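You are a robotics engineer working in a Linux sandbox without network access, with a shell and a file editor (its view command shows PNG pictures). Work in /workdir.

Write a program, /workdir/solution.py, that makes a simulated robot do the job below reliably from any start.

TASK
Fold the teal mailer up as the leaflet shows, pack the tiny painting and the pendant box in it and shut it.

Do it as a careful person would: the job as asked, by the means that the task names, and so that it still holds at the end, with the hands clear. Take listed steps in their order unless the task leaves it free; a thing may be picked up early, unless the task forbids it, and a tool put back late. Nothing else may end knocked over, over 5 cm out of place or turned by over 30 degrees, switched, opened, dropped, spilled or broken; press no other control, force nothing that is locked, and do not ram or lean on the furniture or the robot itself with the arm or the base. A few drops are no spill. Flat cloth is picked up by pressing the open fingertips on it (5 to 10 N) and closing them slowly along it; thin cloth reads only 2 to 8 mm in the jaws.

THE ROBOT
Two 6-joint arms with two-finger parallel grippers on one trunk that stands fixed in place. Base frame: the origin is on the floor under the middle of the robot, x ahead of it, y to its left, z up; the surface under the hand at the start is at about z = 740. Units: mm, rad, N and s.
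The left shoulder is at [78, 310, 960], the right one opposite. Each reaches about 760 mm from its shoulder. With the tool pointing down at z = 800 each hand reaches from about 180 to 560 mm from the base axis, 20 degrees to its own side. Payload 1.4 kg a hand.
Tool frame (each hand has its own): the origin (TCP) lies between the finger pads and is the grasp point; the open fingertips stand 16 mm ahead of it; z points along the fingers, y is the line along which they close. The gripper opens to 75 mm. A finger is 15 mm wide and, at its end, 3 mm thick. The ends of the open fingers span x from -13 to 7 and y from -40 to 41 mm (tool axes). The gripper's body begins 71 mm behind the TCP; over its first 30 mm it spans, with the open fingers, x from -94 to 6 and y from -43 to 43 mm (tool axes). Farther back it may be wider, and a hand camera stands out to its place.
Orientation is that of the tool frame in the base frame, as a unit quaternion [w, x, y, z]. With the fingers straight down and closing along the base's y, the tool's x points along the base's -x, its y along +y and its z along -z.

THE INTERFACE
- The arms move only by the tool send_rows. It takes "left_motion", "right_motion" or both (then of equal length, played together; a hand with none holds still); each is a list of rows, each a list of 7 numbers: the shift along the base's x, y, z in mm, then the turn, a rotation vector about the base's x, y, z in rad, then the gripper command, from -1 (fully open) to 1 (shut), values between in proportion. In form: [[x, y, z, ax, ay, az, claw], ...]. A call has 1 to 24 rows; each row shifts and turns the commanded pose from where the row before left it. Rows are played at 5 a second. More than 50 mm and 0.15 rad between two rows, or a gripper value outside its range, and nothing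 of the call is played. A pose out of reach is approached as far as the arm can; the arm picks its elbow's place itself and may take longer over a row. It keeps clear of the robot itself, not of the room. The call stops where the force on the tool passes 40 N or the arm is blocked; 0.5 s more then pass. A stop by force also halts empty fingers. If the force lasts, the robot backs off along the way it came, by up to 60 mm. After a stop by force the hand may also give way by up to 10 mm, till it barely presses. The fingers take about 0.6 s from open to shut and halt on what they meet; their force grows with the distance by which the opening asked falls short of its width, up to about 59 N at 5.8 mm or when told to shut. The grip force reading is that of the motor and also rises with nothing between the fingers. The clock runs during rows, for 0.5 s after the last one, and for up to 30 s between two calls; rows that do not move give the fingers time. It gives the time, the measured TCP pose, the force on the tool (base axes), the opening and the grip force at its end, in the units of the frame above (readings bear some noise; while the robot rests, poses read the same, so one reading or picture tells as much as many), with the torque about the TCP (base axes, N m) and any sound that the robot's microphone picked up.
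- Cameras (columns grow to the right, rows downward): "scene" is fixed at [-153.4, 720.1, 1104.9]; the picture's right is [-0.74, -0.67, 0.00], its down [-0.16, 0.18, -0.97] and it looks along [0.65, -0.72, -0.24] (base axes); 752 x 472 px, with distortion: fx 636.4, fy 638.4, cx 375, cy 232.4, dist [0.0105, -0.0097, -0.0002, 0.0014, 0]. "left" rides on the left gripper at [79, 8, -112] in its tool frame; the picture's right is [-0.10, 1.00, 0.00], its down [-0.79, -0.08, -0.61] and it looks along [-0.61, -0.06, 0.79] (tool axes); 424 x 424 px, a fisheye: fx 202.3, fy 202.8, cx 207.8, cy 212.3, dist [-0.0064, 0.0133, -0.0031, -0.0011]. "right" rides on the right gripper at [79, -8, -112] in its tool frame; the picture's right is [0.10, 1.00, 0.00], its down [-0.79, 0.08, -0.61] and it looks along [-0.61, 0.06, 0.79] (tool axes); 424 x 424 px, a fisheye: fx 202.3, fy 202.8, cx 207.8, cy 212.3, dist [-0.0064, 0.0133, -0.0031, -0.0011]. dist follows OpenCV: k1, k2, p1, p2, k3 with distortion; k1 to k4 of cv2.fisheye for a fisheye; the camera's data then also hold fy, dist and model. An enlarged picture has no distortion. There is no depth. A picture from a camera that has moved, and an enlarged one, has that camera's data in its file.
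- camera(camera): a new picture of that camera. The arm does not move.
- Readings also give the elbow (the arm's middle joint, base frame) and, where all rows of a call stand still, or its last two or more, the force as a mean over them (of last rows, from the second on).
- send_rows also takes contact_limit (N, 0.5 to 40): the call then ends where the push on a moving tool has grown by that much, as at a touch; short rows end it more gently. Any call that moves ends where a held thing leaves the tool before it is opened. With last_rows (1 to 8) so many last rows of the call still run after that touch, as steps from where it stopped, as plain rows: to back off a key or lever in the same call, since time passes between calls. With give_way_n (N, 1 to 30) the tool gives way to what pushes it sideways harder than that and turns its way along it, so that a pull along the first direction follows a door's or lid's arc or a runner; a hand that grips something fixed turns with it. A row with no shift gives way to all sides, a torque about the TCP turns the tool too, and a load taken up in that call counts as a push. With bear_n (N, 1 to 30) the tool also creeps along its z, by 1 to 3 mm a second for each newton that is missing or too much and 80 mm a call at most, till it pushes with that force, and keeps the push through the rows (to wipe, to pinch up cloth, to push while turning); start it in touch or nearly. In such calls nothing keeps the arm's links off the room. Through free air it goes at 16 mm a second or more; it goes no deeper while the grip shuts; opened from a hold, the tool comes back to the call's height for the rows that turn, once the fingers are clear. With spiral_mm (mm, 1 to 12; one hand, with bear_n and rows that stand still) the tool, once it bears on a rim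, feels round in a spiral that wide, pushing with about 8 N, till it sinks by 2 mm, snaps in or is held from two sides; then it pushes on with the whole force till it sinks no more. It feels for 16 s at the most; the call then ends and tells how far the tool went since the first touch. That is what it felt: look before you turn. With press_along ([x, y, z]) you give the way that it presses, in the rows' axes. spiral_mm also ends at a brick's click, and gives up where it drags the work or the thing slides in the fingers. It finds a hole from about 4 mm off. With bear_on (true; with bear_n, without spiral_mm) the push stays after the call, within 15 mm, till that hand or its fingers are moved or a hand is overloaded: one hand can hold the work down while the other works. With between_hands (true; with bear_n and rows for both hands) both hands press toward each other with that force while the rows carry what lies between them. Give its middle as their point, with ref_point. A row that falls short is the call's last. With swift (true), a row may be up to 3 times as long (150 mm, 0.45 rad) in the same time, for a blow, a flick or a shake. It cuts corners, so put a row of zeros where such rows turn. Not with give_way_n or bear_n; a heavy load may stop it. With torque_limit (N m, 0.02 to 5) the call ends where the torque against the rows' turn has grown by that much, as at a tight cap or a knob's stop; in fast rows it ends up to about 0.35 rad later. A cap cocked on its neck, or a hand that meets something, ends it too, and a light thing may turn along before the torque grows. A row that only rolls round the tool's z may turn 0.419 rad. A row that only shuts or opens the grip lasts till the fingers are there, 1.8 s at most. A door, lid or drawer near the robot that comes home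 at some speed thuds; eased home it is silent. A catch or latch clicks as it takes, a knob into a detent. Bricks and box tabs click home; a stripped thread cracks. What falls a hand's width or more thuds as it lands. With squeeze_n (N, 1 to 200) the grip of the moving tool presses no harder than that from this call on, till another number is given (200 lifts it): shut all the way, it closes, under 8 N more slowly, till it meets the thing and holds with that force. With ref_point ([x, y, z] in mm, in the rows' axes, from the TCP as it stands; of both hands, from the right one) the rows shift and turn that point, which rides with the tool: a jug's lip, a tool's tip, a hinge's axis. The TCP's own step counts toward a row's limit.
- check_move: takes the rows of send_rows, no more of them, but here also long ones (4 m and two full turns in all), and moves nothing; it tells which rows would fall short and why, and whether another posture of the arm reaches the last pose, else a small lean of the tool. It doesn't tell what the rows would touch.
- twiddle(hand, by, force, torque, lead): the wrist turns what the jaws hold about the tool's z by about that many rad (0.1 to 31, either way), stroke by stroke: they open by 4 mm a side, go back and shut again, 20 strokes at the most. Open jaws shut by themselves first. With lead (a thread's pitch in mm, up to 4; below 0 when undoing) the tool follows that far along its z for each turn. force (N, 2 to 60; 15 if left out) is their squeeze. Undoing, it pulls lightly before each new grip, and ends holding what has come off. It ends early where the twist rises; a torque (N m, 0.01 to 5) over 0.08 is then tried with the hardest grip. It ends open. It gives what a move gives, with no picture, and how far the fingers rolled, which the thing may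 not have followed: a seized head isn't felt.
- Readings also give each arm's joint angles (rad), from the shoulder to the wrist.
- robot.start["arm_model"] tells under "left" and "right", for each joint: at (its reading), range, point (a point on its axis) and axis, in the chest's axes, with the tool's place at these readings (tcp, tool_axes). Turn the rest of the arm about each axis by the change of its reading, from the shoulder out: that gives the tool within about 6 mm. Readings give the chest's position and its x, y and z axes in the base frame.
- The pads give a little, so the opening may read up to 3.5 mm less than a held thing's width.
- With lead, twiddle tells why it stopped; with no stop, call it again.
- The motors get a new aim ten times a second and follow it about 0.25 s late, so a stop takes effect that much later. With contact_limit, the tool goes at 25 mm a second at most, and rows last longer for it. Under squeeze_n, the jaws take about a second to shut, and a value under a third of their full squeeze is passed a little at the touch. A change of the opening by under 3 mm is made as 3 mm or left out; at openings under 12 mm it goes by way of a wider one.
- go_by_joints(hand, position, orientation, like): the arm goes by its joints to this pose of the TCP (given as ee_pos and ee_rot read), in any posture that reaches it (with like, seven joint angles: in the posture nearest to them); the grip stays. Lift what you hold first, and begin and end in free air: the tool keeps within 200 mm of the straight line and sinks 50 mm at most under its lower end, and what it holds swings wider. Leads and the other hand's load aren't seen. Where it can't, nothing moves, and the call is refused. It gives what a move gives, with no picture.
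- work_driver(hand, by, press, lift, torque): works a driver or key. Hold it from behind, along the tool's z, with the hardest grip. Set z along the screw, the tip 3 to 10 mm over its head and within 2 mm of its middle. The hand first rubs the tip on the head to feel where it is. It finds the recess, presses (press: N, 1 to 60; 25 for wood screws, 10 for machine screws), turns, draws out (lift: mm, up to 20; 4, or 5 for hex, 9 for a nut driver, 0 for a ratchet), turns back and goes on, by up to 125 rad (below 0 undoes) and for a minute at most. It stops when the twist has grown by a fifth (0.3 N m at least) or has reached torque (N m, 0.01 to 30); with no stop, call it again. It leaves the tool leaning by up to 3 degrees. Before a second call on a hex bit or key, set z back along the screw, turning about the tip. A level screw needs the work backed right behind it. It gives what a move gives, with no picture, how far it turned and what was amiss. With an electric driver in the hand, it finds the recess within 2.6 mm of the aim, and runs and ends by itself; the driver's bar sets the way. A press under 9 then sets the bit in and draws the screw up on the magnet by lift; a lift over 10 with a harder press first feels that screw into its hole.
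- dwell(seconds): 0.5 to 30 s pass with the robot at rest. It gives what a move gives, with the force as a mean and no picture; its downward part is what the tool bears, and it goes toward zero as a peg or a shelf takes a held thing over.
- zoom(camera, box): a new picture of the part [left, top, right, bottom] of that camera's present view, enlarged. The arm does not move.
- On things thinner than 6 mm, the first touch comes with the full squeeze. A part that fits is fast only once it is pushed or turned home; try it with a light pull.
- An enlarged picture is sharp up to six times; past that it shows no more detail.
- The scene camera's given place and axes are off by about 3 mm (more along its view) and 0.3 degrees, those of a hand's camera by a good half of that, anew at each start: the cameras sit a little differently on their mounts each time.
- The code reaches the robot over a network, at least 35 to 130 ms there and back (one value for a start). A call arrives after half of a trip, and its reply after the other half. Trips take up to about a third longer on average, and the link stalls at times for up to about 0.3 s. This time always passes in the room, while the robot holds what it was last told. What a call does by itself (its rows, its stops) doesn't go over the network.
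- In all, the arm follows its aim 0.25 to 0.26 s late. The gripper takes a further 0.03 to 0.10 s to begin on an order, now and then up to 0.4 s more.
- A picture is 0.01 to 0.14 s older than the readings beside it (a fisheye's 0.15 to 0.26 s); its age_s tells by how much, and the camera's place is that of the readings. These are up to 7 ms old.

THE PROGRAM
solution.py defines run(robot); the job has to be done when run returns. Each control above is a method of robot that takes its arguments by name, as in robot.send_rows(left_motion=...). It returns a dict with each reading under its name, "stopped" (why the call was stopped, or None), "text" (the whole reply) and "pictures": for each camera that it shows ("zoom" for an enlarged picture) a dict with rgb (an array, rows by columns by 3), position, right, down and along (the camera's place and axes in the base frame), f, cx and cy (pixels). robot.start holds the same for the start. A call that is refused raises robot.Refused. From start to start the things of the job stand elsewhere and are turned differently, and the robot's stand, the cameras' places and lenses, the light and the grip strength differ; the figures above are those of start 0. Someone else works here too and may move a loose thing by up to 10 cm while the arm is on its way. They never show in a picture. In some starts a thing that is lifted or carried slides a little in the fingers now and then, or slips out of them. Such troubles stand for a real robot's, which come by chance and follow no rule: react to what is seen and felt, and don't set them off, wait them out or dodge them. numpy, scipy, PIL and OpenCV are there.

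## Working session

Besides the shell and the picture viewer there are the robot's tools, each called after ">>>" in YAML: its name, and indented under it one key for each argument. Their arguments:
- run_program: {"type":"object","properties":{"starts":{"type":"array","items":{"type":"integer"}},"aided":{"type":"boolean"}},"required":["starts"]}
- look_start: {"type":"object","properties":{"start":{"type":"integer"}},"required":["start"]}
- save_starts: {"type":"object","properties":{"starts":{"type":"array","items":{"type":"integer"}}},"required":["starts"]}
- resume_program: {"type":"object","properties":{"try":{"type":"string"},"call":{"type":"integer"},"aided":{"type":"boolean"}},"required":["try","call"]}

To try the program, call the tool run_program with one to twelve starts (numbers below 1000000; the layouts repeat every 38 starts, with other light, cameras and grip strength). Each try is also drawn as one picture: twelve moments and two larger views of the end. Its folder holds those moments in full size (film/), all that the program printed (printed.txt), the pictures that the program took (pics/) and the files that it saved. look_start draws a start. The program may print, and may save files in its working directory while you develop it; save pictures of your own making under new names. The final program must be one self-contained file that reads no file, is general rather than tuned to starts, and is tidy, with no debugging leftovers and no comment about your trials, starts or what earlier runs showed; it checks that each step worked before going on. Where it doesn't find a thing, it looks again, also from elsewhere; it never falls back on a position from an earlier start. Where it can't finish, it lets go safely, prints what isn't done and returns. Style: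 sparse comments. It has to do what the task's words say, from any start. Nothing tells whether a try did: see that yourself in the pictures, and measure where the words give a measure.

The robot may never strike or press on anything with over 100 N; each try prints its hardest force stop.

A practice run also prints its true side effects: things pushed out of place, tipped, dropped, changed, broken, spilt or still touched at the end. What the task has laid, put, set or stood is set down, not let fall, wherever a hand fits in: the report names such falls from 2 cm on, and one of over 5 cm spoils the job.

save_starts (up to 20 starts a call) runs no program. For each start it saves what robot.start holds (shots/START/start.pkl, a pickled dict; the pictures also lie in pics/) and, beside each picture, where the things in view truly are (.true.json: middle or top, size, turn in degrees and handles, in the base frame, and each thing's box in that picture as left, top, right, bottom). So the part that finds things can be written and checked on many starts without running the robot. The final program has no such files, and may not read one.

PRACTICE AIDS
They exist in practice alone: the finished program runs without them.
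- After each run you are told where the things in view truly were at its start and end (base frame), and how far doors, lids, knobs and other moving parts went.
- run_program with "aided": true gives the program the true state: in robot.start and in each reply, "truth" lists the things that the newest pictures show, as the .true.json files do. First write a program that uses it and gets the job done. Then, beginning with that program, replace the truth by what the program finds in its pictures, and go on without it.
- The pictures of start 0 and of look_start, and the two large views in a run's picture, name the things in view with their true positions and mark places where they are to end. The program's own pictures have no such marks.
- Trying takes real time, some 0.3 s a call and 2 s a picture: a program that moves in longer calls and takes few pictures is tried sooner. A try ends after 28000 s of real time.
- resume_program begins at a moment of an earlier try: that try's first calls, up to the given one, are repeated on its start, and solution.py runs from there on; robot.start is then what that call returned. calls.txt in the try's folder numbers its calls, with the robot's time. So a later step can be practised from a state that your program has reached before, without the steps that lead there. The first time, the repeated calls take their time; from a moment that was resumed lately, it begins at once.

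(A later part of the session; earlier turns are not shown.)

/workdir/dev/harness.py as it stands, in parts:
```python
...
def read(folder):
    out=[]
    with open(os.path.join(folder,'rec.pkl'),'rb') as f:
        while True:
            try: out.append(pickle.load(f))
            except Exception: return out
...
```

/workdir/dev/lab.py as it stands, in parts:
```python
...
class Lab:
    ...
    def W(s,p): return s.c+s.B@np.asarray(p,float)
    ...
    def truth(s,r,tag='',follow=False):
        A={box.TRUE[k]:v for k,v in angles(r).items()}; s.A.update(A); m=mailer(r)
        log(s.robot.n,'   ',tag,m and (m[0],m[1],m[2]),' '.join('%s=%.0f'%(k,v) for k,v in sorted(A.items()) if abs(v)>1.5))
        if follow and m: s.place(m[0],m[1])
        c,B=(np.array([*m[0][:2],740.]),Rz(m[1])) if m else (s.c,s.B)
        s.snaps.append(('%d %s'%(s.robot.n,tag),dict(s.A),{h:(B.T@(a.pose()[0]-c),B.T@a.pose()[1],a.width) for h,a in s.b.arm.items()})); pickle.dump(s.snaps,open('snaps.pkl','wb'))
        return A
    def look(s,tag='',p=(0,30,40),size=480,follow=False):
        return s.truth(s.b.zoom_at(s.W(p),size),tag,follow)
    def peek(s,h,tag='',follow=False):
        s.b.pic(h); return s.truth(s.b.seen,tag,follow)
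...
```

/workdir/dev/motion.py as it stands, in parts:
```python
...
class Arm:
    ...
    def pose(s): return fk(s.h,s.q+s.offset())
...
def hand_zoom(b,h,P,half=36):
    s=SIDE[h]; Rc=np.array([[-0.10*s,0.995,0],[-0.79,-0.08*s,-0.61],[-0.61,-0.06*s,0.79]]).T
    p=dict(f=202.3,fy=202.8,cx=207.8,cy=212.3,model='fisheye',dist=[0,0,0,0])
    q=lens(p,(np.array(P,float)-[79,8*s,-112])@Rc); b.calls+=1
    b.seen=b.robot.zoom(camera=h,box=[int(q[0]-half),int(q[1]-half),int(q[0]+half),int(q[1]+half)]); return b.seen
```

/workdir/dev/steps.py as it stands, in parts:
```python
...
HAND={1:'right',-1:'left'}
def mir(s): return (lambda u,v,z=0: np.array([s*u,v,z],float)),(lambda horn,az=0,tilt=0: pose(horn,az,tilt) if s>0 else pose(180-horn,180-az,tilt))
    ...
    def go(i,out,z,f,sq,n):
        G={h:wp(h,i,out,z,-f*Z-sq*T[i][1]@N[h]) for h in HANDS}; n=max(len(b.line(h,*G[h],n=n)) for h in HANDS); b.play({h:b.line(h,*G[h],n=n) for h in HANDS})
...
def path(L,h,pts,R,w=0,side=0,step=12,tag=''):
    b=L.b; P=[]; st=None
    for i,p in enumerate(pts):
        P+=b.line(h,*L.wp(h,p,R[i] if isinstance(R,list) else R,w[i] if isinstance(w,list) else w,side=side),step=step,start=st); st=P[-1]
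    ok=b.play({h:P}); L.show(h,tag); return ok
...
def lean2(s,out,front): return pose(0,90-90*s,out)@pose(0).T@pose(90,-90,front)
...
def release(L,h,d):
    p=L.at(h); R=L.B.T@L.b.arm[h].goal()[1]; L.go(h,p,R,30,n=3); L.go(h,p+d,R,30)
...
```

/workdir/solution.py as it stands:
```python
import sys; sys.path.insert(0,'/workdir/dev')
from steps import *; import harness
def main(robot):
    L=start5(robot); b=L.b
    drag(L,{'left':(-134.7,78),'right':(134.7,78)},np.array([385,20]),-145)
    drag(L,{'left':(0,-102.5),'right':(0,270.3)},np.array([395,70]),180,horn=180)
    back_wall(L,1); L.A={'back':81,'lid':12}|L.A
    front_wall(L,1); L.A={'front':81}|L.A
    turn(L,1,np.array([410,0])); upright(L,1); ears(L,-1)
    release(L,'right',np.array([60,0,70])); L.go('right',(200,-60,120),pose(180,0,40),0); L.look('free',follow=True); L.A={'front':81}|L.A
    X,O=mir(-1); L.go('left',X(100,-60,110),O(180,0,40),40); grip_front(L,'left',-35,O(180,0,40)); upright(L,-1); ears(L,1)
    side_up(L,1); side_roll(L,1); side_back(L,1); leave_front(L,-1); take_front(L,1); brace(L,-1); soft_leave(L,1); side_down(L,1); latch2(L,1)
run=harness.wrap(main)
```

```bash
cd /workdir; cat last.sh res.sh t.py dry.py; ls runs/046_start5; tail -60 runs/046_start5/log.txt; tail -25 runs/046_start5/calls.txt
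```

```text
#!/bin/bash
# last.sh [first call]: log of the newest run, without plain moves
d=$(ls -dt /workdir/runs/* | head -1); echo $d; cat $d/printed.txt | tail -12
awk -v n=${1:-0} '$1>=n || $1 !~ /^[0-9]+$/' $d/log.txt | grep -v '^[0-9]*  [lr] \[' | cut -c1-170
#!/bin/bash
echo "{\"try\":\"$1\",\"call\":$2}" > /workdir/dev/resume.json
import sys,os; sys.path.insert(0,'/workdir/dev'); sys.path.insert(0,'/workdir')
import harness, motion, numpy as np, solution
np.set_printoptions(precision=1)
os.chdir('/tmp/dry')
old=motion.Bot.take
def take(s,r):
    old(s,r); n=s.robot.n
    if int(sys.argv[2])<=n<=int(sys.argv[3]):
        print(n,r['time'],*['%s %s F %s w %.0f'%(h[0],s.arm[h].pose()[0]+s.arm[h].pose()[1]@[0,0,16]-[0,0,740],np.array(r[h+'_wrist_force']),s.arm[h].width) for h in motion.HANDS])
motion.Bot.take=take
harness.offline(solution.main,sys.argv[1])
"""run solution.main on an ideal robot: reach check only"""
import sys,os,pickle,numpy as np; sys.path.insert(0,'/workdir/dev'); sys.path.insert(0,'/workdir')
import json, kin, motion; from motion import rv,q2R; from tab import truth
class Dry:
    Refused=RuntimeError
    def __init__(s,n):
        s.start=pickle.load(open(f'/workdir/shots/{n}/start.pkl','rb')); s.start['truth']=list(truth(n).values()); s.r=dict(s.start,truth=[]); s.n=0; s.t=0
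        s.p={h:(np.array(s.r[h+'_ee_pos']),q2R(s.r[h+'_ee_rot'])) for h in kin.SIDE}
    def send_rows(s,**kw):
        s.n+=1; s.r=dict(s.r)
        for h in kin.SIDE:
            for row in kw.get(h+'_motion',[]):
                p,R=s.p[h]; s.p[h]=(p+row[:3],rv(row[3:6])@R); s.r[h+'_gripper_width']=(1-row[6])*37.5
            s.r[h+'_joint angles']=np.insert(kin.ik(h,*s.p[h])[0],2,0)
        s.t+=.5+.2*max(len(kw.get(h+'_motion',[])) for h in kin.SIDE); return s.r
    def camera(s,**kw): s.n+=1; return s.r
    zoom=dwell=camera
if __name__=='__main__':
    d=Dry(int(sys.argv[1])); os.makedirs('/tmp/dry',exist_ok=True); import solution; os.chdir('/tmp/dry'); solution.main(d); print('ok',d.n,'calls',d.t,'s')
calls.txt
film
film.png
log.txt
pics
printed.txt
rec.pkl
snaps.pkl
solution.py
141     back off ([404.0, 8.0, 742.0], -88.0, 0) back=74 bearL=85 bearR=80 fearL=85 fearR=88 front=92 innerR=8 lid=11 outerR=47 topR=40
142  l [-45.6 -59.5  30.4] err [-2.  -0.   1.3] F [ 0.9  1.5 -0.5] w 30.2
143  l [-81.1 -50.9 106.4] err [2.4 8.5 7.2] F [-0.3 -0.5 -1.3] w 30.2
144  l [-201.9  -53.7  131.3] err [-1.9  6.3  1.3] F [-0.3 -0.1 -1.4] w 0.0
145     free ([404.0, 9.0, 741.0], -89.0, 0) bearL=85 bearR=80 fearL=85 fearR=83 innerR=8 lid=11 outerR=47 topR=40
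146  r [ 98.4 -68.  131.9] err [-1.6  2.   1.9] F [ 0.3 -2.7 -0.1] w 39.8
147  r [ 36.9 -59.2  76.1] err [ 1.9 -6.  -2.4] F [ 1.1 -1.6  0.2] w 39.8
148  r [ 36.8 -58.4  32. ] err [ 1.8 -5.2 -1.5] F [0.7 0.3 1.7] w 39.8
149 grip r [ 35.4 -57.1  31.6] err [ 0.4 -3.9 -1.9] F [ 0.8 -0.1  1.2] w 2.3
150 upright r [ 37.2 -56.7  30.5] err [ 2.2 -2.7 -2.5] F [0.7 0.6 9.3] w 2.3
151     upright ([402.0, 8.0, 741.0], -89.0, 0) back=74 bearL=85 bearR=80 fearL=85 fearR=86 front=90 innerR=8 lid=11 outerR=46 topR=40
152  l [-174.4   52.9   96.9] err [-4.4  2.9 -3.1] F [ 1.3 -2.1  0.6] w 74.9
153  l [-148.6   43.3   63. ] err [ 1.4 -6.7 -3. ] F [-0.5 -0.2  1.1] w 74.9
154 in l [-82.   49.9  63.8] err [ 2.  -0.1  0.8] F [ 0.3  1.6 -1.2] w 74.9
155     in ([402.0, 8.0, 741.0], -89.0, 0) back=74 bearL=85 bearR=80 fearL=85 fearR=86 front=90 innerR=8 lid=11 outerR=46 topR=40
156 upright l [-82.3  17.   63.4] err [-1.3  1.   1.4] F [-0.9  4.  -1.4] w 75.1
157     upright ([401.0, 8.0, 742.0], -89.0, 1) back=88 bearL=85 bearR=84 fearL=85 fearR=86 front=91 innerR=8 lid=11 outerR=45 topR=40
158 braced l [-82.9  16.   51.7] err [-1.9 -0.  -0.3] F [-0.7  2.1 11.1] w 74.7
159     braced ([401.0, 8.0, 742.0], -89.0, 0) back=89 bearL=85 bearR=85 fearL=88 fearR=86 front=90 innerR=8 lid=11 outerR=45 topR=40
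160      ([401.0, 8.0, 742.0], -89.0, 0) back=89 bearL=85 bearR=85 fearL=88 fearR=86 front=90 innerR=8 lid=11 outerR=45 topR=40
161  l [-81.7  15.8  52.3] err [-0.7 -0.2  0.3] F [-0.6  1.8  7.4] w 74.7
162  r [ 34.3 -54.6  32.3] err [-1.6  0.1  1.6] F [-0.9  2.8  0.5] w 2.3
163     relaxed ([401.0, 8.0, 742.0], -89.0, 0) back=89 bearL=85 bearR=85 fearL=89 fearR=86 front=90 innerR=8 lid=11 outerR=45 topR=40
165     opened ([397.0, 8.0, 741.0], -88.0, 0) back=85 bearL=85 bearR=81 fearL=85 fearR=88 front=92 innerR=8 outerR=45 topR=40
167  r [200.8 -63.4 152.4] err [0.8 6.6 2.4] F [-0.5  0.1 -1.1] w 0.0
168     left ([396.0, 8.0, 741.0], -88.0, 0) back=85 bearL=85 fearL=85 front=92 innerR=8 lid=11 topR=40
169      ([396.0, 8.0, 741.0], -88.0, 0) back=85 bearL=85 fearL=85 front=92 innerR=8 lid=11 topR=40
170 ready r [165.4 -18.1  82.2] err [ 0.4 -8.1 -5.8] F [0.2 0.1 0.9] w 52.0
171     ready ([396.0, 8.0, 741.0], -88.0, 0) back=85 bearL=85 fearL=85 fearR=88 front=92 innerR=8 lid=11 outerR=45 topR=40
172 90 r [44.8 -7.9 68.8] err [-0.2  2.1  4.8] F [ 1.7 -1.7  2.6] w 52.0
173     90 ([396.0, 8.0, 741.0], -88.0, 0) back=85 bearL=85 bearR=90 fearL=85 fearR=90 front=92 innerR=18 outerR=90 topR=71
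174 100 r [43.4 -6.8 65.4] err [-3.6  3.2 10.4] F [ 5.2 -5.   8.7] w 49.1
175     100 ([397.0, 9.0, 741.0], -88.0, 0) back=85 bearL=85 bearR=90 fearL=85 fearR=90 front=92 innerR=21 outerR=90 topR=72
176 110 r [42.2 -5.5 64.7] err [-5.8  4.5 18.7] F [ 7.4 -8.9 14.9] w 49.1
177     110 ([397.0, 9.0, 741.0], -88.0, 0) back=85 bearL=85 bearR=90 fearL=85 fearR=90 front=92 innerR=24 outerR=90 topR=69
178 down r [46.4 -5.  26.1] err [-5.6  5.   6.1] F [ 1.2 -0.8  2.2] w 42.5
179     down ([397.0, 9.0, 741.0], -88.0, 0) back=85 bearL=85 bearR=90 fearL=85 fearR=90 front=91 innerR=50 outerR=90 topR=91
180 closing r [63.9 -8.4 23.2] err [-2.1  1.6  3.2] F [-2.9  0.9 -0.4] w 27.5
181     closing ([394.0, 6.0, 741.0], -89.0, 0) back=86 bearL=85 bearR=90 fearL=81 fearR=90 front=91 innerR=61 outerR=90 topR=97
182  r [80.  -8.4 23.9] err [-1.   1.6  3.9] F [-0.9  0.8  0.1] w 20.0
183     18 ([394.0, 7.0, 742.0], -88.0, 0) back=84 bearL=85 bearR=89 fearL=82 fearR=90 front=91 innerR=81 outerR=90 topR=84
184 low r [ 82.9 -11.5   9.7] err [ 3.9 -1.5 -0.3] F [-0.1  0.1  1.9] w 21.4
185     low ([394.0, 8.0, 741.0], -88.0, 0) back=84 bearL=85 bearR=90 fearL=83 fearR=90 front=91 innerR=108 outerR=90 topR=70
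186 light r [ 83.1 -12.8  10.3] err [-1.9 -2.8  0.3] F [-3.   1.4 -1.7] w 12.4
187     light ([393.0, 7.0, 742.0], -88.0, 0) back=84 bearL=85 bearR=90 fearL=81 fearR=90 front=91 innerR=108 outerR=90 topR=70
4.9
188 14 r [ 83.6 -13.1  10. ] err [-1.4 -3.1 -0. ] F [-3.4  1.6 -0.6] w 12.1
189     14 N ([392.0, 6.0, 742.0], -88.0, 0) back=83 bearL=85 bearR=90 fearL=80 fearR=90 front=91 innerR=108 outerR=90 topR=70
13.4
190 22 r [ 84.1 -12.9  10. ] err [-0.9 -2.9 -0. ] F [-3.5  1.1 -0.7] w 11.9
191     22 N ([392.0, 6.0, 742.0], -88.0, 0) back=83 bearL=85 bearR=90 fearL=80 fearR=90 front=91 innerR=108 outerR=90 topR=70
19.5
192 drag r [ 84.8 -14.9   7.5] err [-0.2 -4.9 -1.5] F [-3.4  0.8 16.4] w 11.7
193     drag ([392.0, 6.0, 742.0], -88.0, 0) back=83 bearL=85 bearR=90 fearL=80 fearR=90 front=91 innerR=108 outerR=90 topR=70
194 TEXT right hand out of reach, approached as far as the arm can: row 5 (row 5: the arm would meet the robot's body; short by 10.0 mm and 0.035 rad)
194 drag r [ 87.5 -20.1   3.7] err [  2.5 -10.1  -4.3] F [-2.1 -0.2 25.4] w 11.7
195     drag ([392.0, 6.0, 741.0], -88.0, 0) back=83 bearL=85 bearR=90 fearL=80 fearR=90 front=91 innerR=108 outerR=90 topR=70
196  r [ 84.3 -12.5   8.9] err [-0.7 -2.5  0.9] F [ 1.8 -7.7 13.9] w 11.5
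197 open r [75.1  7.2 22.6] err [-4.9 17.2  8.6] F [ 1.7 -0.5 -0.9] w 29.9
198     open ([393.0, 8.0, 742.0], -87.0, 0) back=83 bearL=85 bearR=90 fearL=80 fearR=90 front=91 innerR=108 outerR=90 topR=70
174 328.7 s send_rows
175 328.8 s zoom
176 330.0 s send_rows
177 330.1 s zoom
178 331.6 s send_rows
179 331.7 s zoom
180 332.7 s send_rows
181 332.7 s zoom
182 336.2 s send_rows
183 336.3 s zoom
184 339.4 s send_rows
185 339.5 s zoom
186 342.1 s send_rows
187 342.1 s zoom
188 343.5 s send_rows
189 343.6 s zoom
190 344.9 s send_rows
191 345.1 s zoom
192 346.6 s send_rows
193 346.7 s zoom
194 348.3 s send_rows
195 348.4 s zoom
196 349.8 s send_rows
197 351.6 s send_rows
198 351.7 s zoom
```

```bash
cd /workdir
python3 - <<'E'
import sys; sys.path.insert(0,'dev')
import harness
R=harness.read('runs/046_start5')
for i in (184,186,188,192):
    print(i,R[i][0],R[i][2]['text'][:900]); print('--')
print([k for k in R[184][2]])
for t in R[198][2]['truth']: print(t)
E
cat runs/046_start5/printed.txt
```

```text
184 send_rows time: 339.4
left_ee_pos: [411.3, 100.4, 800.1]
left_ee_rot: [0.36, 0.583, 0.623, -0.376]
left_wrist_force: [1.8, 0.6, 6.0]
left_moment: [0.0, 0.22, 0.02]
left_gripper_width: 74.7
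left_grasp_force: 0.1
left_joint angles: [0.201, 0.604, 0.0, 2.08, 0.07, 0.517, -1.077]
left_elbow: [226.9, 266.0, 1177.0]
right_ee_pos: [379.0, -75.2, 762.7]
right_ee_rot: [0.287, 0.022, 0.956, 0.063]
right_wrist_force: [0.1, 0.1, 1.9]
right_moment: [-0.07, 0.02, 0.0]
right_gripper_width: 21.4
right_grasp_force: 0.1
right_joint angles: [0.656, 0.501, 0.0, 2.253, -0.159, 1.824, 0.63]
right_elbow: [176.1, -210.1, 1192.0]
right joints allow a turn about the tool's z of: [1.396, -2.793]
chest position: [-0.2, 0.2, 959.9]
chest axes: [[1.0, 0.0, 0.0], [0.0, 1.0, 0.0], [0.0, 0.0, 1.0]]
--
186 send_rows time: 342.1
left_ee_pos: [411.0, 100.3, 799.9]
left_ee_rot: [0.359, 0.583, 0.623, -0.377]
left_wrist_force: [1.3, 0.6, 4.9]
left_moment: [-0.02, 0.16, 0.02]
left_gripper_width: 74.9
left_grasp_force: 0.1
left_joint angles: [0.201, 0.604, 0.0, 2.08, 0.07, 0.517, -1.077]
left_elbow: [226.9, 266.0, 1177.0]
right_ee_pos: [378.1, -76.2, 763.1]
right_ee_rot: [0.286, 0.011, 0.955, 0.074]
right_wrist_force: [1.3, 3.0, -1.7]
right_moment: [-0.26, 0.19, -0.01]
right_gripper_width: 12.4
right_grasp_force: 4.9
right_joint angles: [0.646, 0.492, 0.0, 2.271, -0.182, 1.794, 0.604]
right_elbow: [176.1, -213.2, 1193.0]
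right joints allow a turn about the tool's z of: [1.396, -2.793]
chest position: [-0.2, 0.2, 959.9]
chest axes: [[1.0, 0.0, 0.0], [0.0, 1.0, 0.0], [0.0, 0.0, 1.0]]
--
188 send_rows time: 343.5
left_ee_pos: [410.4, 100.2, 799.9]
left_ee_rot: [0.358, 0.583, 0.624, -0.378]
left_wrist_force: [1.1, -0.2, 5.7]
left_mean force: [0.95, -0.15, 5.45]
left_moment: [0.05, 0.18, 0.01]
left_gripper_width: 74.9
left_grasp_force: 0.1
left_joint angles: [0.201, 0.604, 0.0, 2.08, 0.073, 0.515, -1.077]
left_elbow: [226.9, 266.0, 1177.0]
right_ee_pos: [378.0, -76.6, 763.1]
right_ee_rot: [0.286, 0.008, 0.956, 0.073]
right_wrist_force: [1.5, 3.5, -0.6]
right_mean force: [1.34, 3.58, -1.25]
right_moment: [-0.46, 0.2, -0.09]
right_gripper_width: 12.1
right_grasp_force: 13.4
right_joint angles: [0.646, 0.492, 0.0, 2.272, -0.182, 1.794, 0.599]
right_elbow: [176.1, -213.2, 1193.0]
right joints allow a turn about the tool's z of: [1.396, -2.793]
chest position: [-0.2, 0.2, 959.9]
chest axes: [[1.0, 0.0, 0.0], [0.0, 1.0, 0.0], [0.0, 0.0, 1.0]]
--
192 send_rows time: 346.6
left_ee_pos: [409.7, 99.9, 799.9]
left_ee_rot: [0.358, 0.582, 0.624, -0.379]
left_wrist_force: [0.7, -0.8, 5.6]
left_moment: [0.01, 0.16, 0.03]
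left_gripper_width: 74.9
left_grasp_force: 0.1
left_joint angles: [0.202, 0.606, 0.0, 2.082, 0.075, 0.515, -1.077]
left_elbow: [226.9, 266.0, 1177.0]
right_ee_pos: [375.8, -77.6, 760.4]
right_ee_rot: [0.282, 0.003, 0.957, 0.07]
right_wrist_force: [0.7, 3.4, 16.4]
right_moment: [-0.79, 0.73, -0.07]
right_gripper_width: 11.7
right_grasp_force: 18.7
right_joint angles: [0.646, 0.497, 0.0, 2.274, -0.182, 1.792, 0.59]
right_elbow: [176.1, -211.9, 1192.3]
right joints allow a turn about the tool's z of: [1.396, -2.793]
chest position: [-0.4, 0.3, 959.9]
chest axes: [[1.0, 0.0, 0.0002], [0.0, 1.0, -0.0001], [-0.0002, 0.0001, 1.0]]
--
['stopped', 'text', 'time', 'left_ee_pos', 'left_ee_rot', 'left_wrist_force', 'left_moment', 'left_gripper_width', 'left_grasp_force', 'left_joint angles', 'left_elbow', 'right_ee_pos', 'right_ee_rot', 'right_wrist_force', 'right_moment', 'right_gripper_width', 'right_grasp_force', 'right_joint angles', 'right_elbow', "right joints allow a turn about the tool's z of", 'chest position', 'chest axes', 'truth', 'pictures']
{'name': 'teal mailer', 'centre': [393.0, 8.0, 742.0], 'size': [176.0, 108.0, 3.0], 'yaw': -87.0, 'tilt': 0, 'foot_top_z': [740.0, 743.0]}
{'name': 'tiny painting', 'centre': [520.0, 312.0, 748.0], 'size': [76.0, 51.0, 17.0], 'yaw': -130.0, 'tilt': 0, 'foot_top_z': [740.0, 757.0]}
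{'name': 'pendant box', 'centre': [666.0, -204.0, 749.0], 'size': [70.0, 48.0, 18.0], 'yaw': -121.0, 'tilt': 0, 'foot_top_z': [740.0, 758.0]}
{'name': 'teal mailer right inner wall', 'centre': [397.0, -73.0, 774.0], 'handles': [[397.0, -72.0, 753.0]], 'moves': 'turns', 'axis': [-1.0, -0.05, 0.0], 'pivot': [397.0, -74.0, 803.0], 'now': 108.4, 'shut_open': [90.0, 0.0]}
{'name': 'teal mailer right outer wall', 'centre': [397.0, -81.0, 771.0], 'moves': 'turns', 'axis': [-1.0, -0.05, 0.0], 'pivot': [397.0, -80.0, 742.0], 'now': 89.8, 'shut_open': [90.0, 0.0]}
{'name': 'teal mailer left back ear', 'centre': [422.0, 96.0, 772.0], 'handles': [[404.0, 97.0, 770.0]], 'moves': 'turns', 'axis': [0.11, 0.01, 0.99], 'pivot': [446.0, 95.0, 772.0], 'now': 84.6, 'shut_open': [90.0, 0.0]}
{'name': 'teal mailer right wall top', 'centre': [397.0, -77.0, 802.0], 'moves': 'turns', 'axis': [-1.0, -0.05, 0.0], 'pivot': [397.0, -81.0, 801.0], 'now': 69.6, 'shut_open': [90.0, 0.0]}
{'name': 'teal mailer right front ear', 'centre': [368.0, -79.0, 769.0], 'handles': [[386.0, -78.0, 765.0]], 'moves': 'turns', 'axis': [0.02, 0.0, 1.0], 'pivot': [344.0, -80.0, 772.0], 'now': 89.5, 'shut_open': [90.0, 0.0]}
{'name': 'teal mailer right back ear', 'centre': [431.0, -76.0, 772.0], 'handles': [[412.0, -77.0, 770.0]], 'moves': 'turns', 'axis': [-0.11, -0.01, -0.99], 'pivot': [455.0, -74.0, 772.0], 'now': 89.5, 'shut_open': [90.0, 0.0]}
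{'name': 'teal mailer left front ear', 'centre': [359.0, 95.0, 769.0], 'handles': [[376.0, 99.0, 765.0]], 'moves': 'turns', 'axis': [-0.02, 0.0, -1.0], 'pivot': [335.0, 90.0, 772.0], 'now': 80.4, 'shut_open': [90.0, 0.0]}
{'name': 'teal mailer left lid wing', 'centre': [445.0, 109.0, 853.0], 'handles': [[443.0, 129.0, 864.0]], 'moves': 'turns', 'axis': [-0.08, 0.0, 1.0], 'pivot': [446.0, 88.0, 851.0], 'now': -0.4, 'shut_open': [90.0, 0.0]}
{'name': 'teal mailer left outer wall', 'centre': [387.0, 126.0, 742.0], 'moves': 'turns', 'axis': [1.0, 0.05, 0.0], 'pivot': [389.0, 96.0, 741.0], 'now': 0.4, 'shut_open': [90.0, 0.0]}
{'name': 'teal mailer left wall top', 'centre': [385.0, 158.0, 742.0], 'moves': 'turns', 'axis': [1.0, 0.05, 0.0], 'pivot': [386.0, 155.0, 742.0], 'now': -0.0, 'shut_open': [90.0, 0.0]}
{'name': 'teal mailer front wall', 'centre': [340.0, 5.0, 771.0], 'moves': 'turns', 'axis': [-0.05, 1.0, 0.0], 'pivot': [339.0, 5.0, 742.0], 'now': 91.3, 'shut_open': [90.0, 0.0]}
{'name': 'teal mailer back wall', 'centre': [450.0, 11.0, 771.0], 'moves': 'turns', 'axis': [0.05, -1.0, 0.0], 'pivot': [447.0, 10.0, 742.0], 'now': 83.4, 'shut_open': [90.0, 0.0]}
{'name': 'teal mailer right lid wing', 'centre': [455.0, -88.0, 853.0], 'handles': [[456.0, -108.0, 864.0]], 'moves': 'turns', 'axis': [0.08, 0.0, -1.0], 'pivot': [454.0, -66.0, 851.0], 'now': -1.3, 'shut_open': [90.0, 0.0]}
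```

View /workdir/runs/046_start5/film.png

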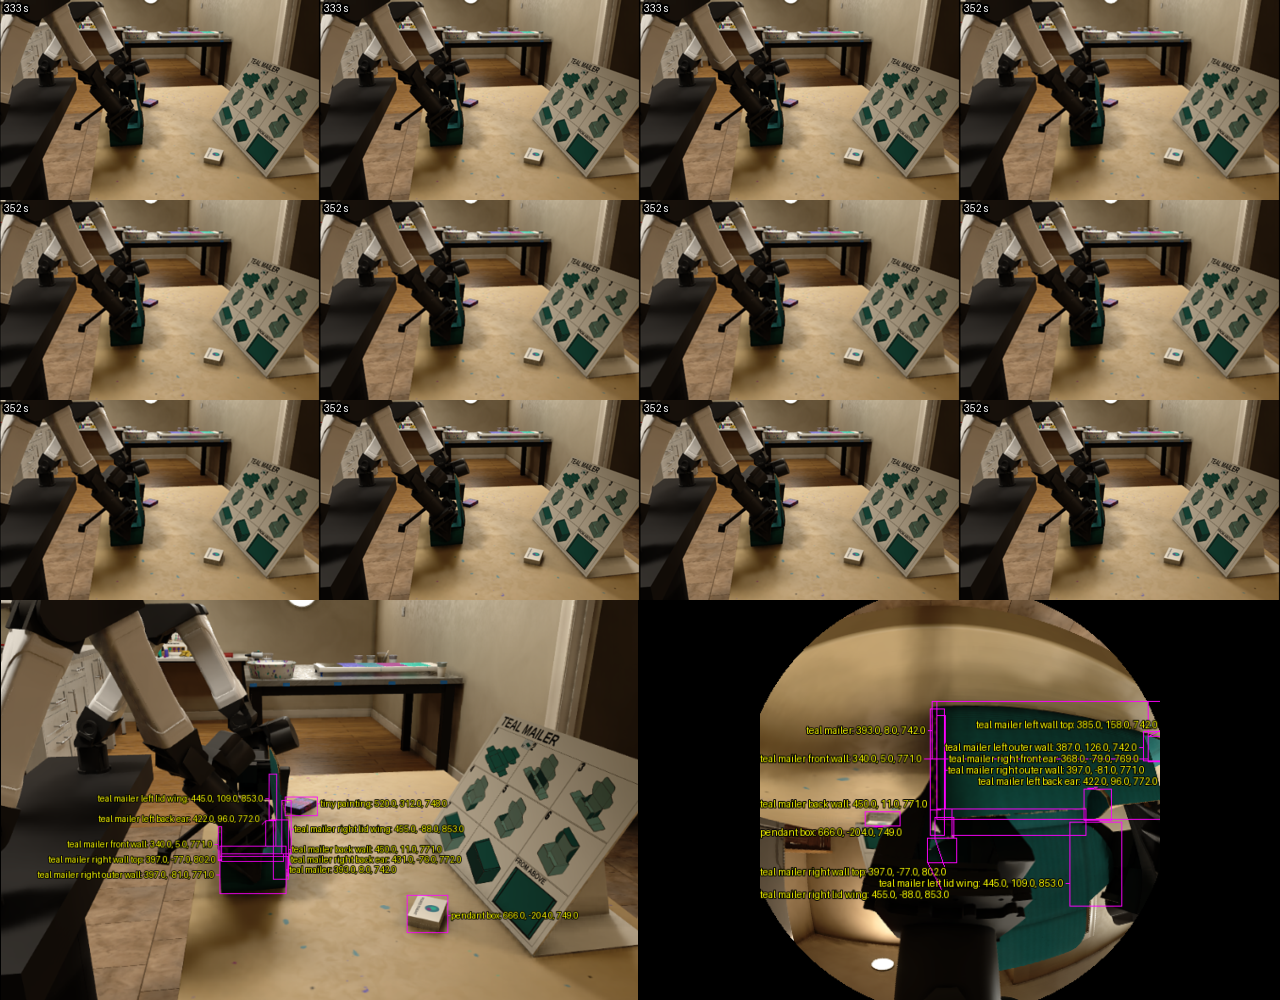

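```bash
cd /workdir; cat >> dev/steps.py <<'E'
def latch3(L,s,v0=-10):
    h=HAND[s]; o=HAND[-s]; b=L.b; X,O=mir(s); R=lean2(s,0,35)
    L.go(h,X(81,v0,20),R,18,n=3); L.look('18'); R=lean2(s,6,35)
    L.go(h,X(79,v0,10),R,22,n=3,tag='low'); L.look('low')
    L.go(h,X(82,v0,12),lean2(s,0,35),36,n=3); L.go(h,X(82,v0-20,90),lean2(s,0,35),36,n=3); L.look('one away',follow=True)
    L.go(o,X(-82,16,66),mir(-s)[1](180,0,62),75,n=3); L.go(o,X(-82,46,66),mir(-s)[1](180,0,62),75,n=3); L.go(o,X(-190,46,100),mir(-s)[1](180,0,62),75,n=3); L.look('both away',follow=True)
    R=pose(90,-90,25); L.go(h,X(84,-5,85),R,0,n=3); L.go(h,X(84,-5,66),R,0,n=3); L.peek(h)
    for f in(4,9,14): L.go(h,X(84,-5,61),R,0,F=(0,0,-f),n=3,tag='press'); L.look('press %d'%f)
    L.go(h,X(84,-5,90),R,0,n=4); L.look('up',follow=True)
    L.go(h,X(84,-10,90),R,30,n=3); L.go(h,X(84,-10,10),lean2(s,-3,30),30,n=3); L.go(h,X(85,-10,10),lean2(s,-3,30),0,n=6,squeeze_n=15,tag='pinch'); L.look('pinch')
    L.go(h,X(84,-10,12),lean2(s,-3,30),30,n=3); L.go(h,X(84,-20,100),lean2(s,0,30),30,n=3); L.look('end',follow=True)
    L.go(o,X(-30,-40,130),mir(-s)[1](180,0,35),75,n=3); L.peek(o)
E
sed -i 's/latch2(L,1)/latch3(L,1)/' solution.py; mkdir -p /tmp/dry; python3 dry.py 5; ./res.sh 046_start5 185
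```

```text
ok 212 calls 249.20000000000002 s
```

>>> resume_program:
  try: "046_start5"
  call: 185
  aided: true

```text
start 5: the program ran to its end; ended at 365 s after 27 calls; force stops 0; side effects: none; picture: runs/047_start5/film.png
truly, at the start (base frame, mm): teal mailer middle [424.0, -20.0, 741.0], turned -95.0 degrees; tiny painting middle [520.0, 312.0, 748.0], turned -130.0 degrees; teal mailer inside top [428.0, -20.0, 743.0], turned -95.0 degrees; pendant box middle [666.0, -204.0, 749.0], turned -121.0 degrees; teal mailer right inner wall middle [408.0, -202.0, 741.0], turned to 0.0 degrees (shut 90.0, open 0.0); teal mailer right wall top middle [411.0, -170.0, 741.0], turned to 0.0 degrees (shut 90.0, open 0.0); teal mailer left inner wall middle [440.0, 162.0, 741.0], turned to 0.0 degrees (shut 90.0, open 0.0); teal mailer right front ear middle [333.0, -121.0, 741.0], turned to -0.0 degrees (shut 90.0, open 0.0); teal mailer right outer wall middle [414.0, -137.0, 741.0], turned to -0.0 degrees (shut 90.0, open 0.0); teal mailer left wall top middle [437.0, 130.0, 741.0], turned to 0.0 degrees (shut 90.0, open 0.0); teal mailer left front ear middle [352.0, 96.0, 741.0], turned to -0.0 degrees (shut 90.0, open 0.0)
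truly, at the end (base frame, mm): teal mailer middle [370.0, -49.0, 742.0], turned -54.0 degrees; tiny painting middle [520.0, 312.0, 748.0], turned -130.0 degrees; teal mailer inside top [373.0, -46.0, 743.0], turned -54.0 degrees; pendant box middle [666.0, -204.0, 749.0], turned -121.0 degrees; teal mailer left lid wing middle [357.0, 64.0, 853.0], turned to 1.0 degrees (shut 90.0, open 0.0); teal mailer lid middle [416.0, -15.0, 852.0], turned to 12.0 degrees (shut 90.0, open 0.0); teal mailer right wall top middle [420.0, -117.0, 802.0], turned to 69.8 degrees (shut 90.0, open 0.0); teal mailer front wall middle [325.0, -82.0, 771.0], turned to 85.3 degrees (shut 90.0, open 0.0); teal mailer tuck flap middle [411.0, -19.0, 930.0], turned to -1.5 degrees (shut 90.0, open 0.0); teal mailer right inner wall middle [418.0, -113.0, 774.0], turned to 106.8 degrees (shut 90.0, open 0.0); teal mailer right front ear middle [394.0, -137.0, 771.0], turned to 89.5 degrees (shut 90.0, open 0.0); teal mailer right lid wing middle [475.0, -94.0, 853.0], turned to -1.3 degrees (shut 90.0, open 0.0); teal mailer right outer wall middle [422.0, -120.0, 771.0], turned to 89.6 degrees (shut 90.0, open 0.0); teal mailer left back ear middle [346.0, 42.0, 772.0], turned to 84.4 degrees (shut 90.0, open 0.0); teal mailer back wall middle [417.0, -15.0, 771.0], turned to 82.8 degrees (shut 90.0, open 0.0); teal mailer right back ear middle [448.0, -97.0, 772.0], turned to 89.4 degrees (shut 90.0, open 0.0)
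truly, parts that move: teal mailer right inner wall turns from 90 (shut) to 0 (open) degrees: 0 at the start, 0 to 111.1 on the way, 106.8 at the end; teal mailer right wall top turns from 90 (shut) to 0 (open) degrees: 0 at the start, 0 to 96.7 on the way, 69.8 at the end; teal mailer left inner wall turns from 90 (shut) to 0 (open) degrees: 0 at the start, 0 to 0 on the way, -0 at the end; teal mailer right front ear turns from 90 (shut) to 0 (open) degrees: -0 at the start, -0 to 90 on the way, 89.5 at the end; teal mailer right outer wall turns from 90 (shut) to 0 (open) degrees: -0 at the start, -0 to 90.4 on the way, 89.6 at the end; teal mailer left wall top turns from 90 (shut) to 0 (open) degrees: 0 at the start, 0 to 0 on the way, -0 at the end; teal mailer left front ear turns from 90 (shut) to 0 (open) degrees: -0 at the start, -0 to 83.2 on the way, 81.3 at the end; teal mailer left back ear turns from 90 (shut) to 0 (open) degrees: 84.7 at the start, 84.4 to 84.7 on the way, 84.4 at the end
```

```bash
cd /workdir; ./last.sh 184; ls runs/047_start5/pics | tail -20
```

```text
/workdir/runs/047_start5
184 low r [ 82.9 -11.5   9.7] err [ 3.9 -1.5 -0.3] F [-0.1  0.1  1.9] w 21.4
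185     low ([394.0, 8.0, 741.0], -88.0, 0) back=84 bearL=85 bearR=90 fearL=83 fearR=90 front=91 innerR=108 outerR=90 topR=70
188     one away ([394.0, 8.0, 741.0], -88.0, 0) back=84 bearL=85 bearR=90 fearL=83 fearR=90 innerR=108 outerR=90 topR=70
192     both away ([388.0, 9.0, 741.0], -86.0, 0) back=83 bearL=85 bearR=90 fearR=90 front=91 innerR=108 lid=11 outerR=90 topR=70
195      ([389.0, 9.0, 741.0], -86.0, 0) back=82 bearR=90 fearR=90 front=91 innerR=108 lid=11 outerR=90 topR=70
196 press r [85.7 -7.4 64.9] err [ 1.7 -2.4  3.9] F [ 0.2 -1.6 12. ] w 0.0
197     press 4 ([389.0, 9.0, 741.0], -86.0, 0) back=82 bearR=90 fearR=90 front=91 innerR=108 lid=11 outerR=90 topR=70
198 press r [86.3 -8.4 63.6] err [ 2.3 -3.4  2.6] F [-0.8 -2.4 15. ] w 0.0
199     press 9 ([389.0, 9.0, 741.0], -86.0, 0) back=82 bearR=90 fearR=90 front=91 innerR=107 lid=11 outerR=90 topR=70
200 press r [86.4 -8.5 63.2] err [ 2.4 -3.5  2.2] F [-0.  -2.1 21.4] w 0.0
201     press 14 ([389.0, 9.0, 741.0], -86.0, 0) back=82 bearR=90 fearR=90 front=91 innerR=107 lid=11 outerR=90 topR=70
203     up ([389.0, 9.0, 741.0], -86.0, 0) back=82 bearR=90 fearR=90 front=91 innerR=107 lid=11 outerR=90 topR=70
206 pinch r [ 83.7 -11.2   9.3] err [-1.3 -1.2 -0.7] F [0.9 0.4 1.5] w 9.2
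207     pinch ([385.0, 10.0, 742.0], -85.0, 0) back=82 bearL=85 bearR=90 fearR=90 front=86 innerR=111 lid=11 outerR=90 topR=69
210     end ([385.0, 9.0, 741.0], -85.0, 0) bearL=85 bearR=89 fearR=90 front=85 innerR=107 lid=11 outerR=90 topR=70
212      ([370.0, -49.0, 742.0], -54.0, 0) back=83 bearL=84 bearR=89 fearR=90 front=85 innerR=107 lid=12 outerR=90 topR=70
236_zoom.json
236_zoom.png
240_zoom.json
240_zoom.png
244_right.json
244_right.png
246_zoom.json
246_zoom.png
248_zoom.json
248_zoom.png
250_zoom.json
250_zoom.png
252_zoom.json
252_zoom.png
256_zoom.json
256_zoom.png
259_zoom.json
259_zoom.png
261_left.json
261_left.png
```

```bash
cd /workdir; python3 - <<'E'
import sys,glob,re; sys.path.insert(0,'dev')
import harness
seen={}
for d in sorted(glob.glob('runs/04[4-7]*')):
    try: R=harness.read(d)
    except Exception: continue
    for i,(n,k,r) in enumerate(R):
        for l in r.get('text','').splitlines():
            if re.match(r'(time|left_|right_|chest|right joints|left joints)',l): continue
            key=re.sub(r'[-\d.]+','#',l)[:60]
            if key not in seen: seen[key]=1; print(d[5:8],i,l[:200])
        for k in r:
            if k not in seen: seen[k]=1
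print([k for k in seen if '#' not in k][:50])
E
```

```text
044 8 taken
044 26 2.26 times; it has an f, cx and cy of its own
046 194 right hand out of reach, approached as far as the arm can: row 5 (row 5: the arm would meet the robot's body; short by 10.0 mm and 0.035 rad)
['stopped', 'text', 'time', 'left_ee_pos', 'left_ee_rot', 'left_wrist_force', 'left_moment', 'left_gripper_width', 'left_grasp_force', 'left_joint angles', 'left_elbow', 'right_ee_pos', 'right_ee_rot', 'right_wrist_force', 'right_moment', 'right_gripper_width', 'right_grasp_force', 'right_joint angles', 'right_elbow', 'chest position', 'chest axes', 'truth', 'pictures', 'arm_model', "left joints allow a turn about the tool's z of", "right joints allow a turn about the tool's z of", 'taken', '2.26 times; it has an f, cx and cy of its own', '2.38 times; it has an f, cx and cy of its own', '2.54 times; it has an f, cx and cy of its own', 'left_mean force', 'right_mean force', '2.44 times; it has an f, cx and cy of its own', '2.56 times; it has an f, cx and cy of its own', '2.46 times; it has an f, cx and cy of its own', '2.47 times; it has an f, cx and cy of its own', '2.49 times; it has an f, cx and cy of its own', 'right hand out of reach, approached as far as the arm can: r', 'right hand out of reach, approached as far as the arm can']
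```

```bash
cd /workdir; python3 mont.py v/a.png 2 1.2 runs/047_start5/pics/261_left.png runs/047_start5/pics/244_right.png; cat mont.py
```

```text
import sys
from PIL import Image,ImageDraw
def mont(files,out,cols=2,scale=1.0):
    ims=[Image.open(f).convert('RGB') for f in files]
    ims=[i.resize((int(i.width*scale),int(i.height*scale)),Image.LANCZOS) for i in ims]
    w=max(i.width for i in ims);h=max(i.height for i in ims)
    W=Image.new('RGB',(w*cols,h*((len(ims)+cols-1)//cols)))
    for k,(i,f) in enumerate(zip(ims,files)):
        d=ImageDraw.Draw(i); d.rectangle((0,0,170,13),fill='black'); d.text((2,1),'/'.join(f.split('/')[-3::2]),fill='yellow')
        W.paste(i,(w*(k%cols),h*(k//cols)))
    W.save(out)
if __name__=='__main__':
    mont(sys.argv[4:],sys.argv[1],int(sys.argv[2]),float(sys.argv[3]))
```

```bash
cd /workdir; python3 - <<'E'
s=open('dev/steps.py').read()
s=s.replace("    L.go(o,X(-30,-40,130),mir(-s)[1](180,0,35),75,n=3); L.peek(o)\n","""    L.go(h,X(200,-60,140),O(180,0,30),30); Oo=mir(-s)[1]
    L.go(o,X(-190,-40,150),Oo(180,0,30),75); L.go(o,X(-10,-25,120),Oo(180,0,10),75); L.go(o,X(20,-22,75),Oo(180,0,10),75); close_up(L,o,X(80,-28,4)); close_up(L,o,X(80,28,4)); close_up(L,o,X(80,0,30),80)
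def close_up(L,h,P,half=35):
    p,R=L.b.arm[h].pose(); L.truth(hand_zoom(L.b,h,R.T@(L.W(P)-p),half),'close')
""")
open('dev/steps.py','w').write(s)
E
python3 dry.py 5; ./res.sh 047_start5 210
```

```text
ok 217 calls 255.7 s
```

>>> resume_program:
  try: "047_start5"
  call: 210
  aided: true

```text
start 5: the program ran to its end; ended at 374 s after 7 calls; force stops 0; side effects: none; picture: runs/048_start5/film.png
truly, at the start (base frame, mm): teal mailer middle [424.0, -20.0, 741.0], turned -95.0 degrees; tiny painting middle [520.0, 312.0, 748.0], turned -130.0 degrees; teal mailer inside top [428.0, -20.0, 743.0], turned -95.0 degrees; pendant box middle [666.0, -204.0, 749.0], turned -121.0 degrees; teal mailer right inner wall middle [408.0, -202.0, 741.0], turned to 0.0 degrees (shut 90.0, open 0.0); teal mailer right wall top middle [411.0, -170.0, 741.0], turned to 0.0 degrees (shut 90.0, open 0.0); teal mailer left inner wall middle [440.0, 162.0, 741.0], turned to 0.0 degrees (shut 90.0, open 0.0); teal mailer right front ear middle [333.0, -121.0, 741.0], turned to -0.0 degrees (shut 90.0, open 0.0); teal mailer right outer wall middle [414.0, -137.0, 741.0], turned to -0.0 degrees (shut 90.0, open 0.0); teal mailer left wall top middle [437.0, 130.0, 741.0], turned to 0.0 degrees (shut 90.0, open 0.0); teal mailer left front ear middle [352.0, 96.0, 741.0], turned to -0.0 degrees (shut 90.0, open 0.0)
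truly, at the end (base frame, mm): teal mailer middle [385.0, 9.0, 741.0], turned -85.0 degrees; tiny painting middle [520.0, 312.0, 748.0], turned -130.0 degrees; teal mailer inside top [389.0, 9.0, 743.0], turned -85.0 degrees; pendant box middle [666.0, -204.0, 749.0], turned -121.0 degrees; teal mailer front wall middle [329.0, 4.0, 771.0], turned to 85.4 degrees (shut 90.0, open 0.0); teal mailer right wall top middle [393.0, -76.0, 802.0], turned to 69.7 degrees (shut 90.0, open 0.0); teal mailer right inner wall middle [392.0, -71.0, 774.0], turned to 106.9 degrees (shut 90.0, open 0.0); teal mailer lid middle [445.0, 14.0, 852.0], turned to 11.1 degrees (shut 90.0, open 0.0); teal mailer right front ear middle [360.0, -79.0, 771.0], turned to 89.5 degrees (shut 90.0, open 0.0); teal mailer right outer wall middle [393.0, -79.0, 771.0], turned to 89.7 degrees (shut 90.0, open 0.0); teal mailer back wall middle [443.0, 14.0, 771.0], turned to 82.0 degrees (shut 90.0, open 0.0); teal mailer right back ear middle [427.0, -73.0, 773.0], turned to 89.4 degrees (shut 90.0, open 0.0); teal mailer right lid wing middle [453.0, -84.0, 853.0], turned to -1.3 degrees (shut 90.0, open 0.0); teal mailer left front ear middle [345.0, 94.0, 771.0], turned to 81.3 degrees (shut 90.0, open 0.0); teal mailer tuck flap middle [441.0, 13.0, 930.0], turned to -1.2 degrees (shut 90.0, open 0.0); teal mailer left back ear middle [412.0, 99.0, 773.0], turned to 84.6 degrees (shut 90.0, open 0.0)
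truly, parts that move: teal mailer right inner wall turns from 90 (shut) to 0 (open) degrees: 0 at the start, 0 to 111.1 on the way, 106.9 at the end; teal mailer right wall top turns from 90 (shut) to 0 (open) degrees: 0 at the start, 0 to 96.7 on the way, 69.7 at the end; teal mailer left inner wall turns from 90 (shut) to 0 (open) degrees: 0 at the start, 0 to 0 on the way, -0 at the end; teal mailer right front ear turns from 90 (shut) to 0 (open) degrees: -0 at the start, -0 to 90 on the way, 89.5 at the end; teal mailer right outer wall turns from 90 (shut) to 0 (open) degrees: -0 at the start, -0 to 90.4 on the way, 89.7 at the end; teal mailer left wall top turns from 90 (shut) to 0 (open) degrees: 0 at the start, 0 to 0 on the way, -0 at the end; teal mailer left front ear turns from 90 (shut) to 0 (open) degrees: -0 at the start, -0 to 83.2 on the way, 81.3 at the end; teal mailer left back ear turns from 90 (shut) to 0 (open) degrees: 84.7 at the start, 84.6 to 84.7 on the way, 84.6 at the end
```

```bash
cd /workdir; ls runs/048_start5/pics/*.png; python3 mont.py v/a.png 3 1.0 $(ls runs/048_start5/pics/*zoom.png | tail -3)
```

```text
runs/048_start5/pics/260_zoom.png
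runs/048_start5/pics/266_zoom.png
runs/048_start5/pics/267_zoom.png
runs/048_start5/pics/268_zoom.png
```

View /workdir/v/a.png

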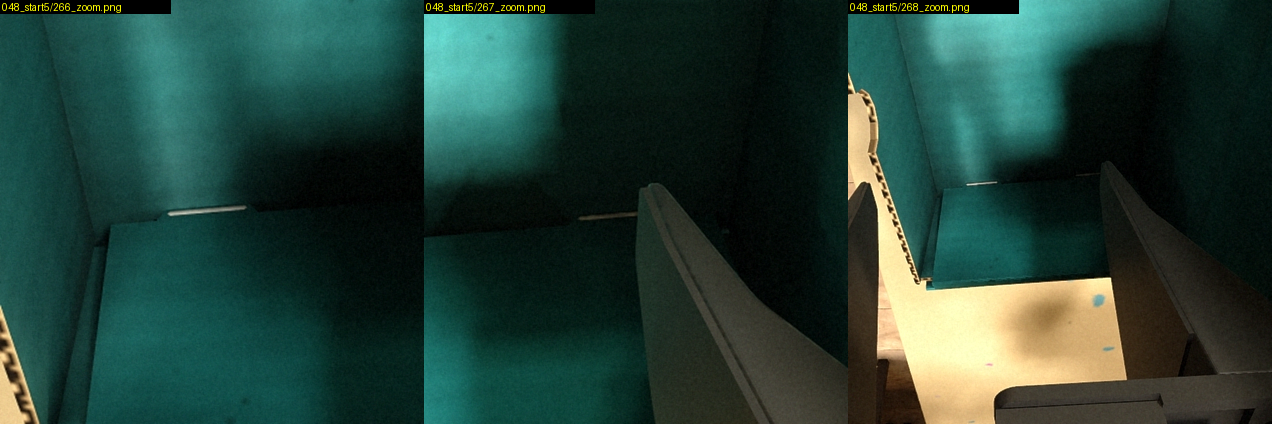

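```bash
cd /workdir; python3 - <<'E'
from PIL import Image
import numpy as np
a=Image.open('runs/048_start5/pics/268_zoom.png').convert('RGB'); b=Image.open('runs/048_start5/pics/266_zoom.png').convert('RGB').crop((80,150,290,270))
g=lambda im: Image.fromarray((255*(np.array(im)/255.)**0.6).astype('uint8'))
W=Image.new('RGB',(1400,640)); W.paste(g(a).resize((640,640),Image.LANCZOS),(0,0)); W.paste(g(b).resize((756,432),Image.LANCZOS),(644,0)); W.save('v/a.png')
E
```

```text
(no output)
```

View /workdir/v/a.png

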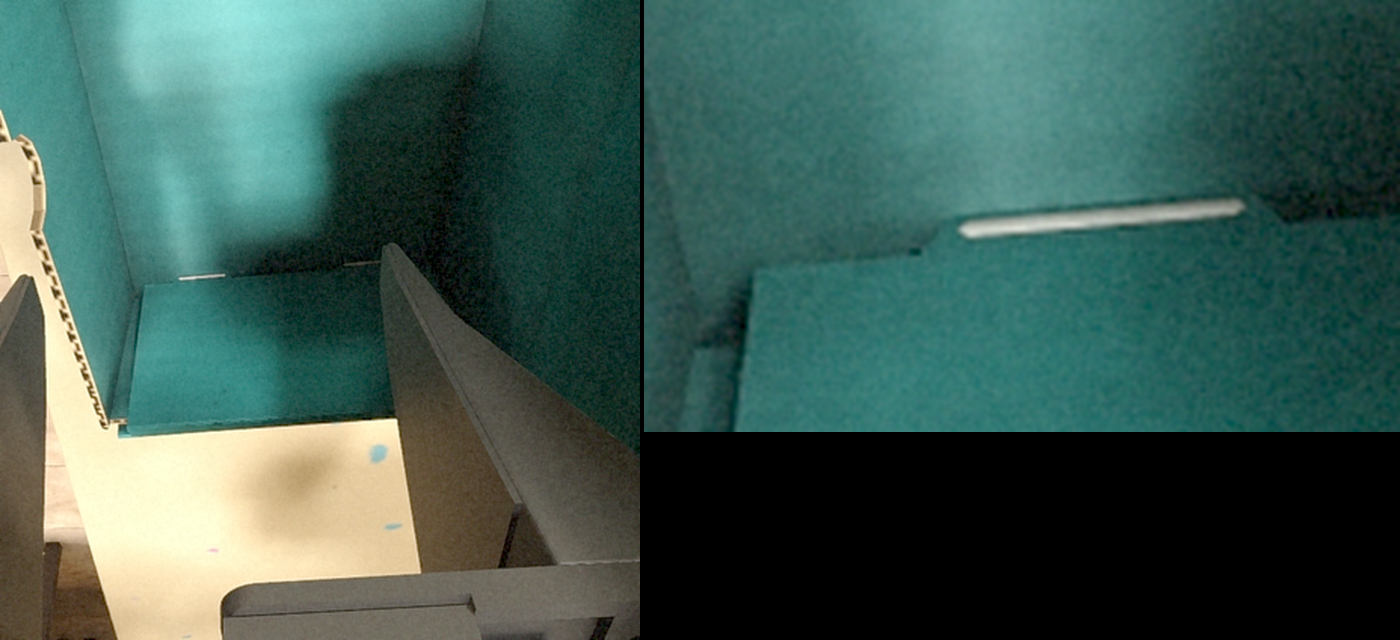

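```bash
cd /workdir; ls runs/ | tr '\n' ' '; for r in 003 004 005 006 007 008 009 010; do echo $r $(ls runs/${r}_*/pics/*zoom.png 2>/dev/null | wc -l); done; ls v
```

```text
002_start1 004_start0 005_start5 006_start28 007_start5 008_start5 009_start3 009_start5 010_start5 010_start9 011_start5 012_start5 013_start5 014_start5 015_start5 016_start5 017_start5 018_start5 019_start5 020_start5 021_start5 022_start5 023_start5 024_start5 025_start5 026_start5 027_start5 028_start5 029_start5 030_start5 031_start5 032_start5 033_start5 034_start5 035_start5 036_start5 037_start5 038_start5 039_start5 040_start5 041_start5 042_start5 043_start5 044_start5 045_start5 046_start5 047_start5 048_start5 003 0
004 2
005 11
006 3
007 6
008 8
009 0
010 0
a.png
b.png
c.png
f0.png
f1.png
f2.png
f3.png
m0.png
m1.png
sol_main.py
steps_keep.py
```

```bash
cd /workdir; python3 mont.py v/a.png 6 0.5 runs/004*/pics/*zoom.png runs/005*/pics/*zoom.png runs/006*/pics/*zoom.png
```

```text
(no output)
```

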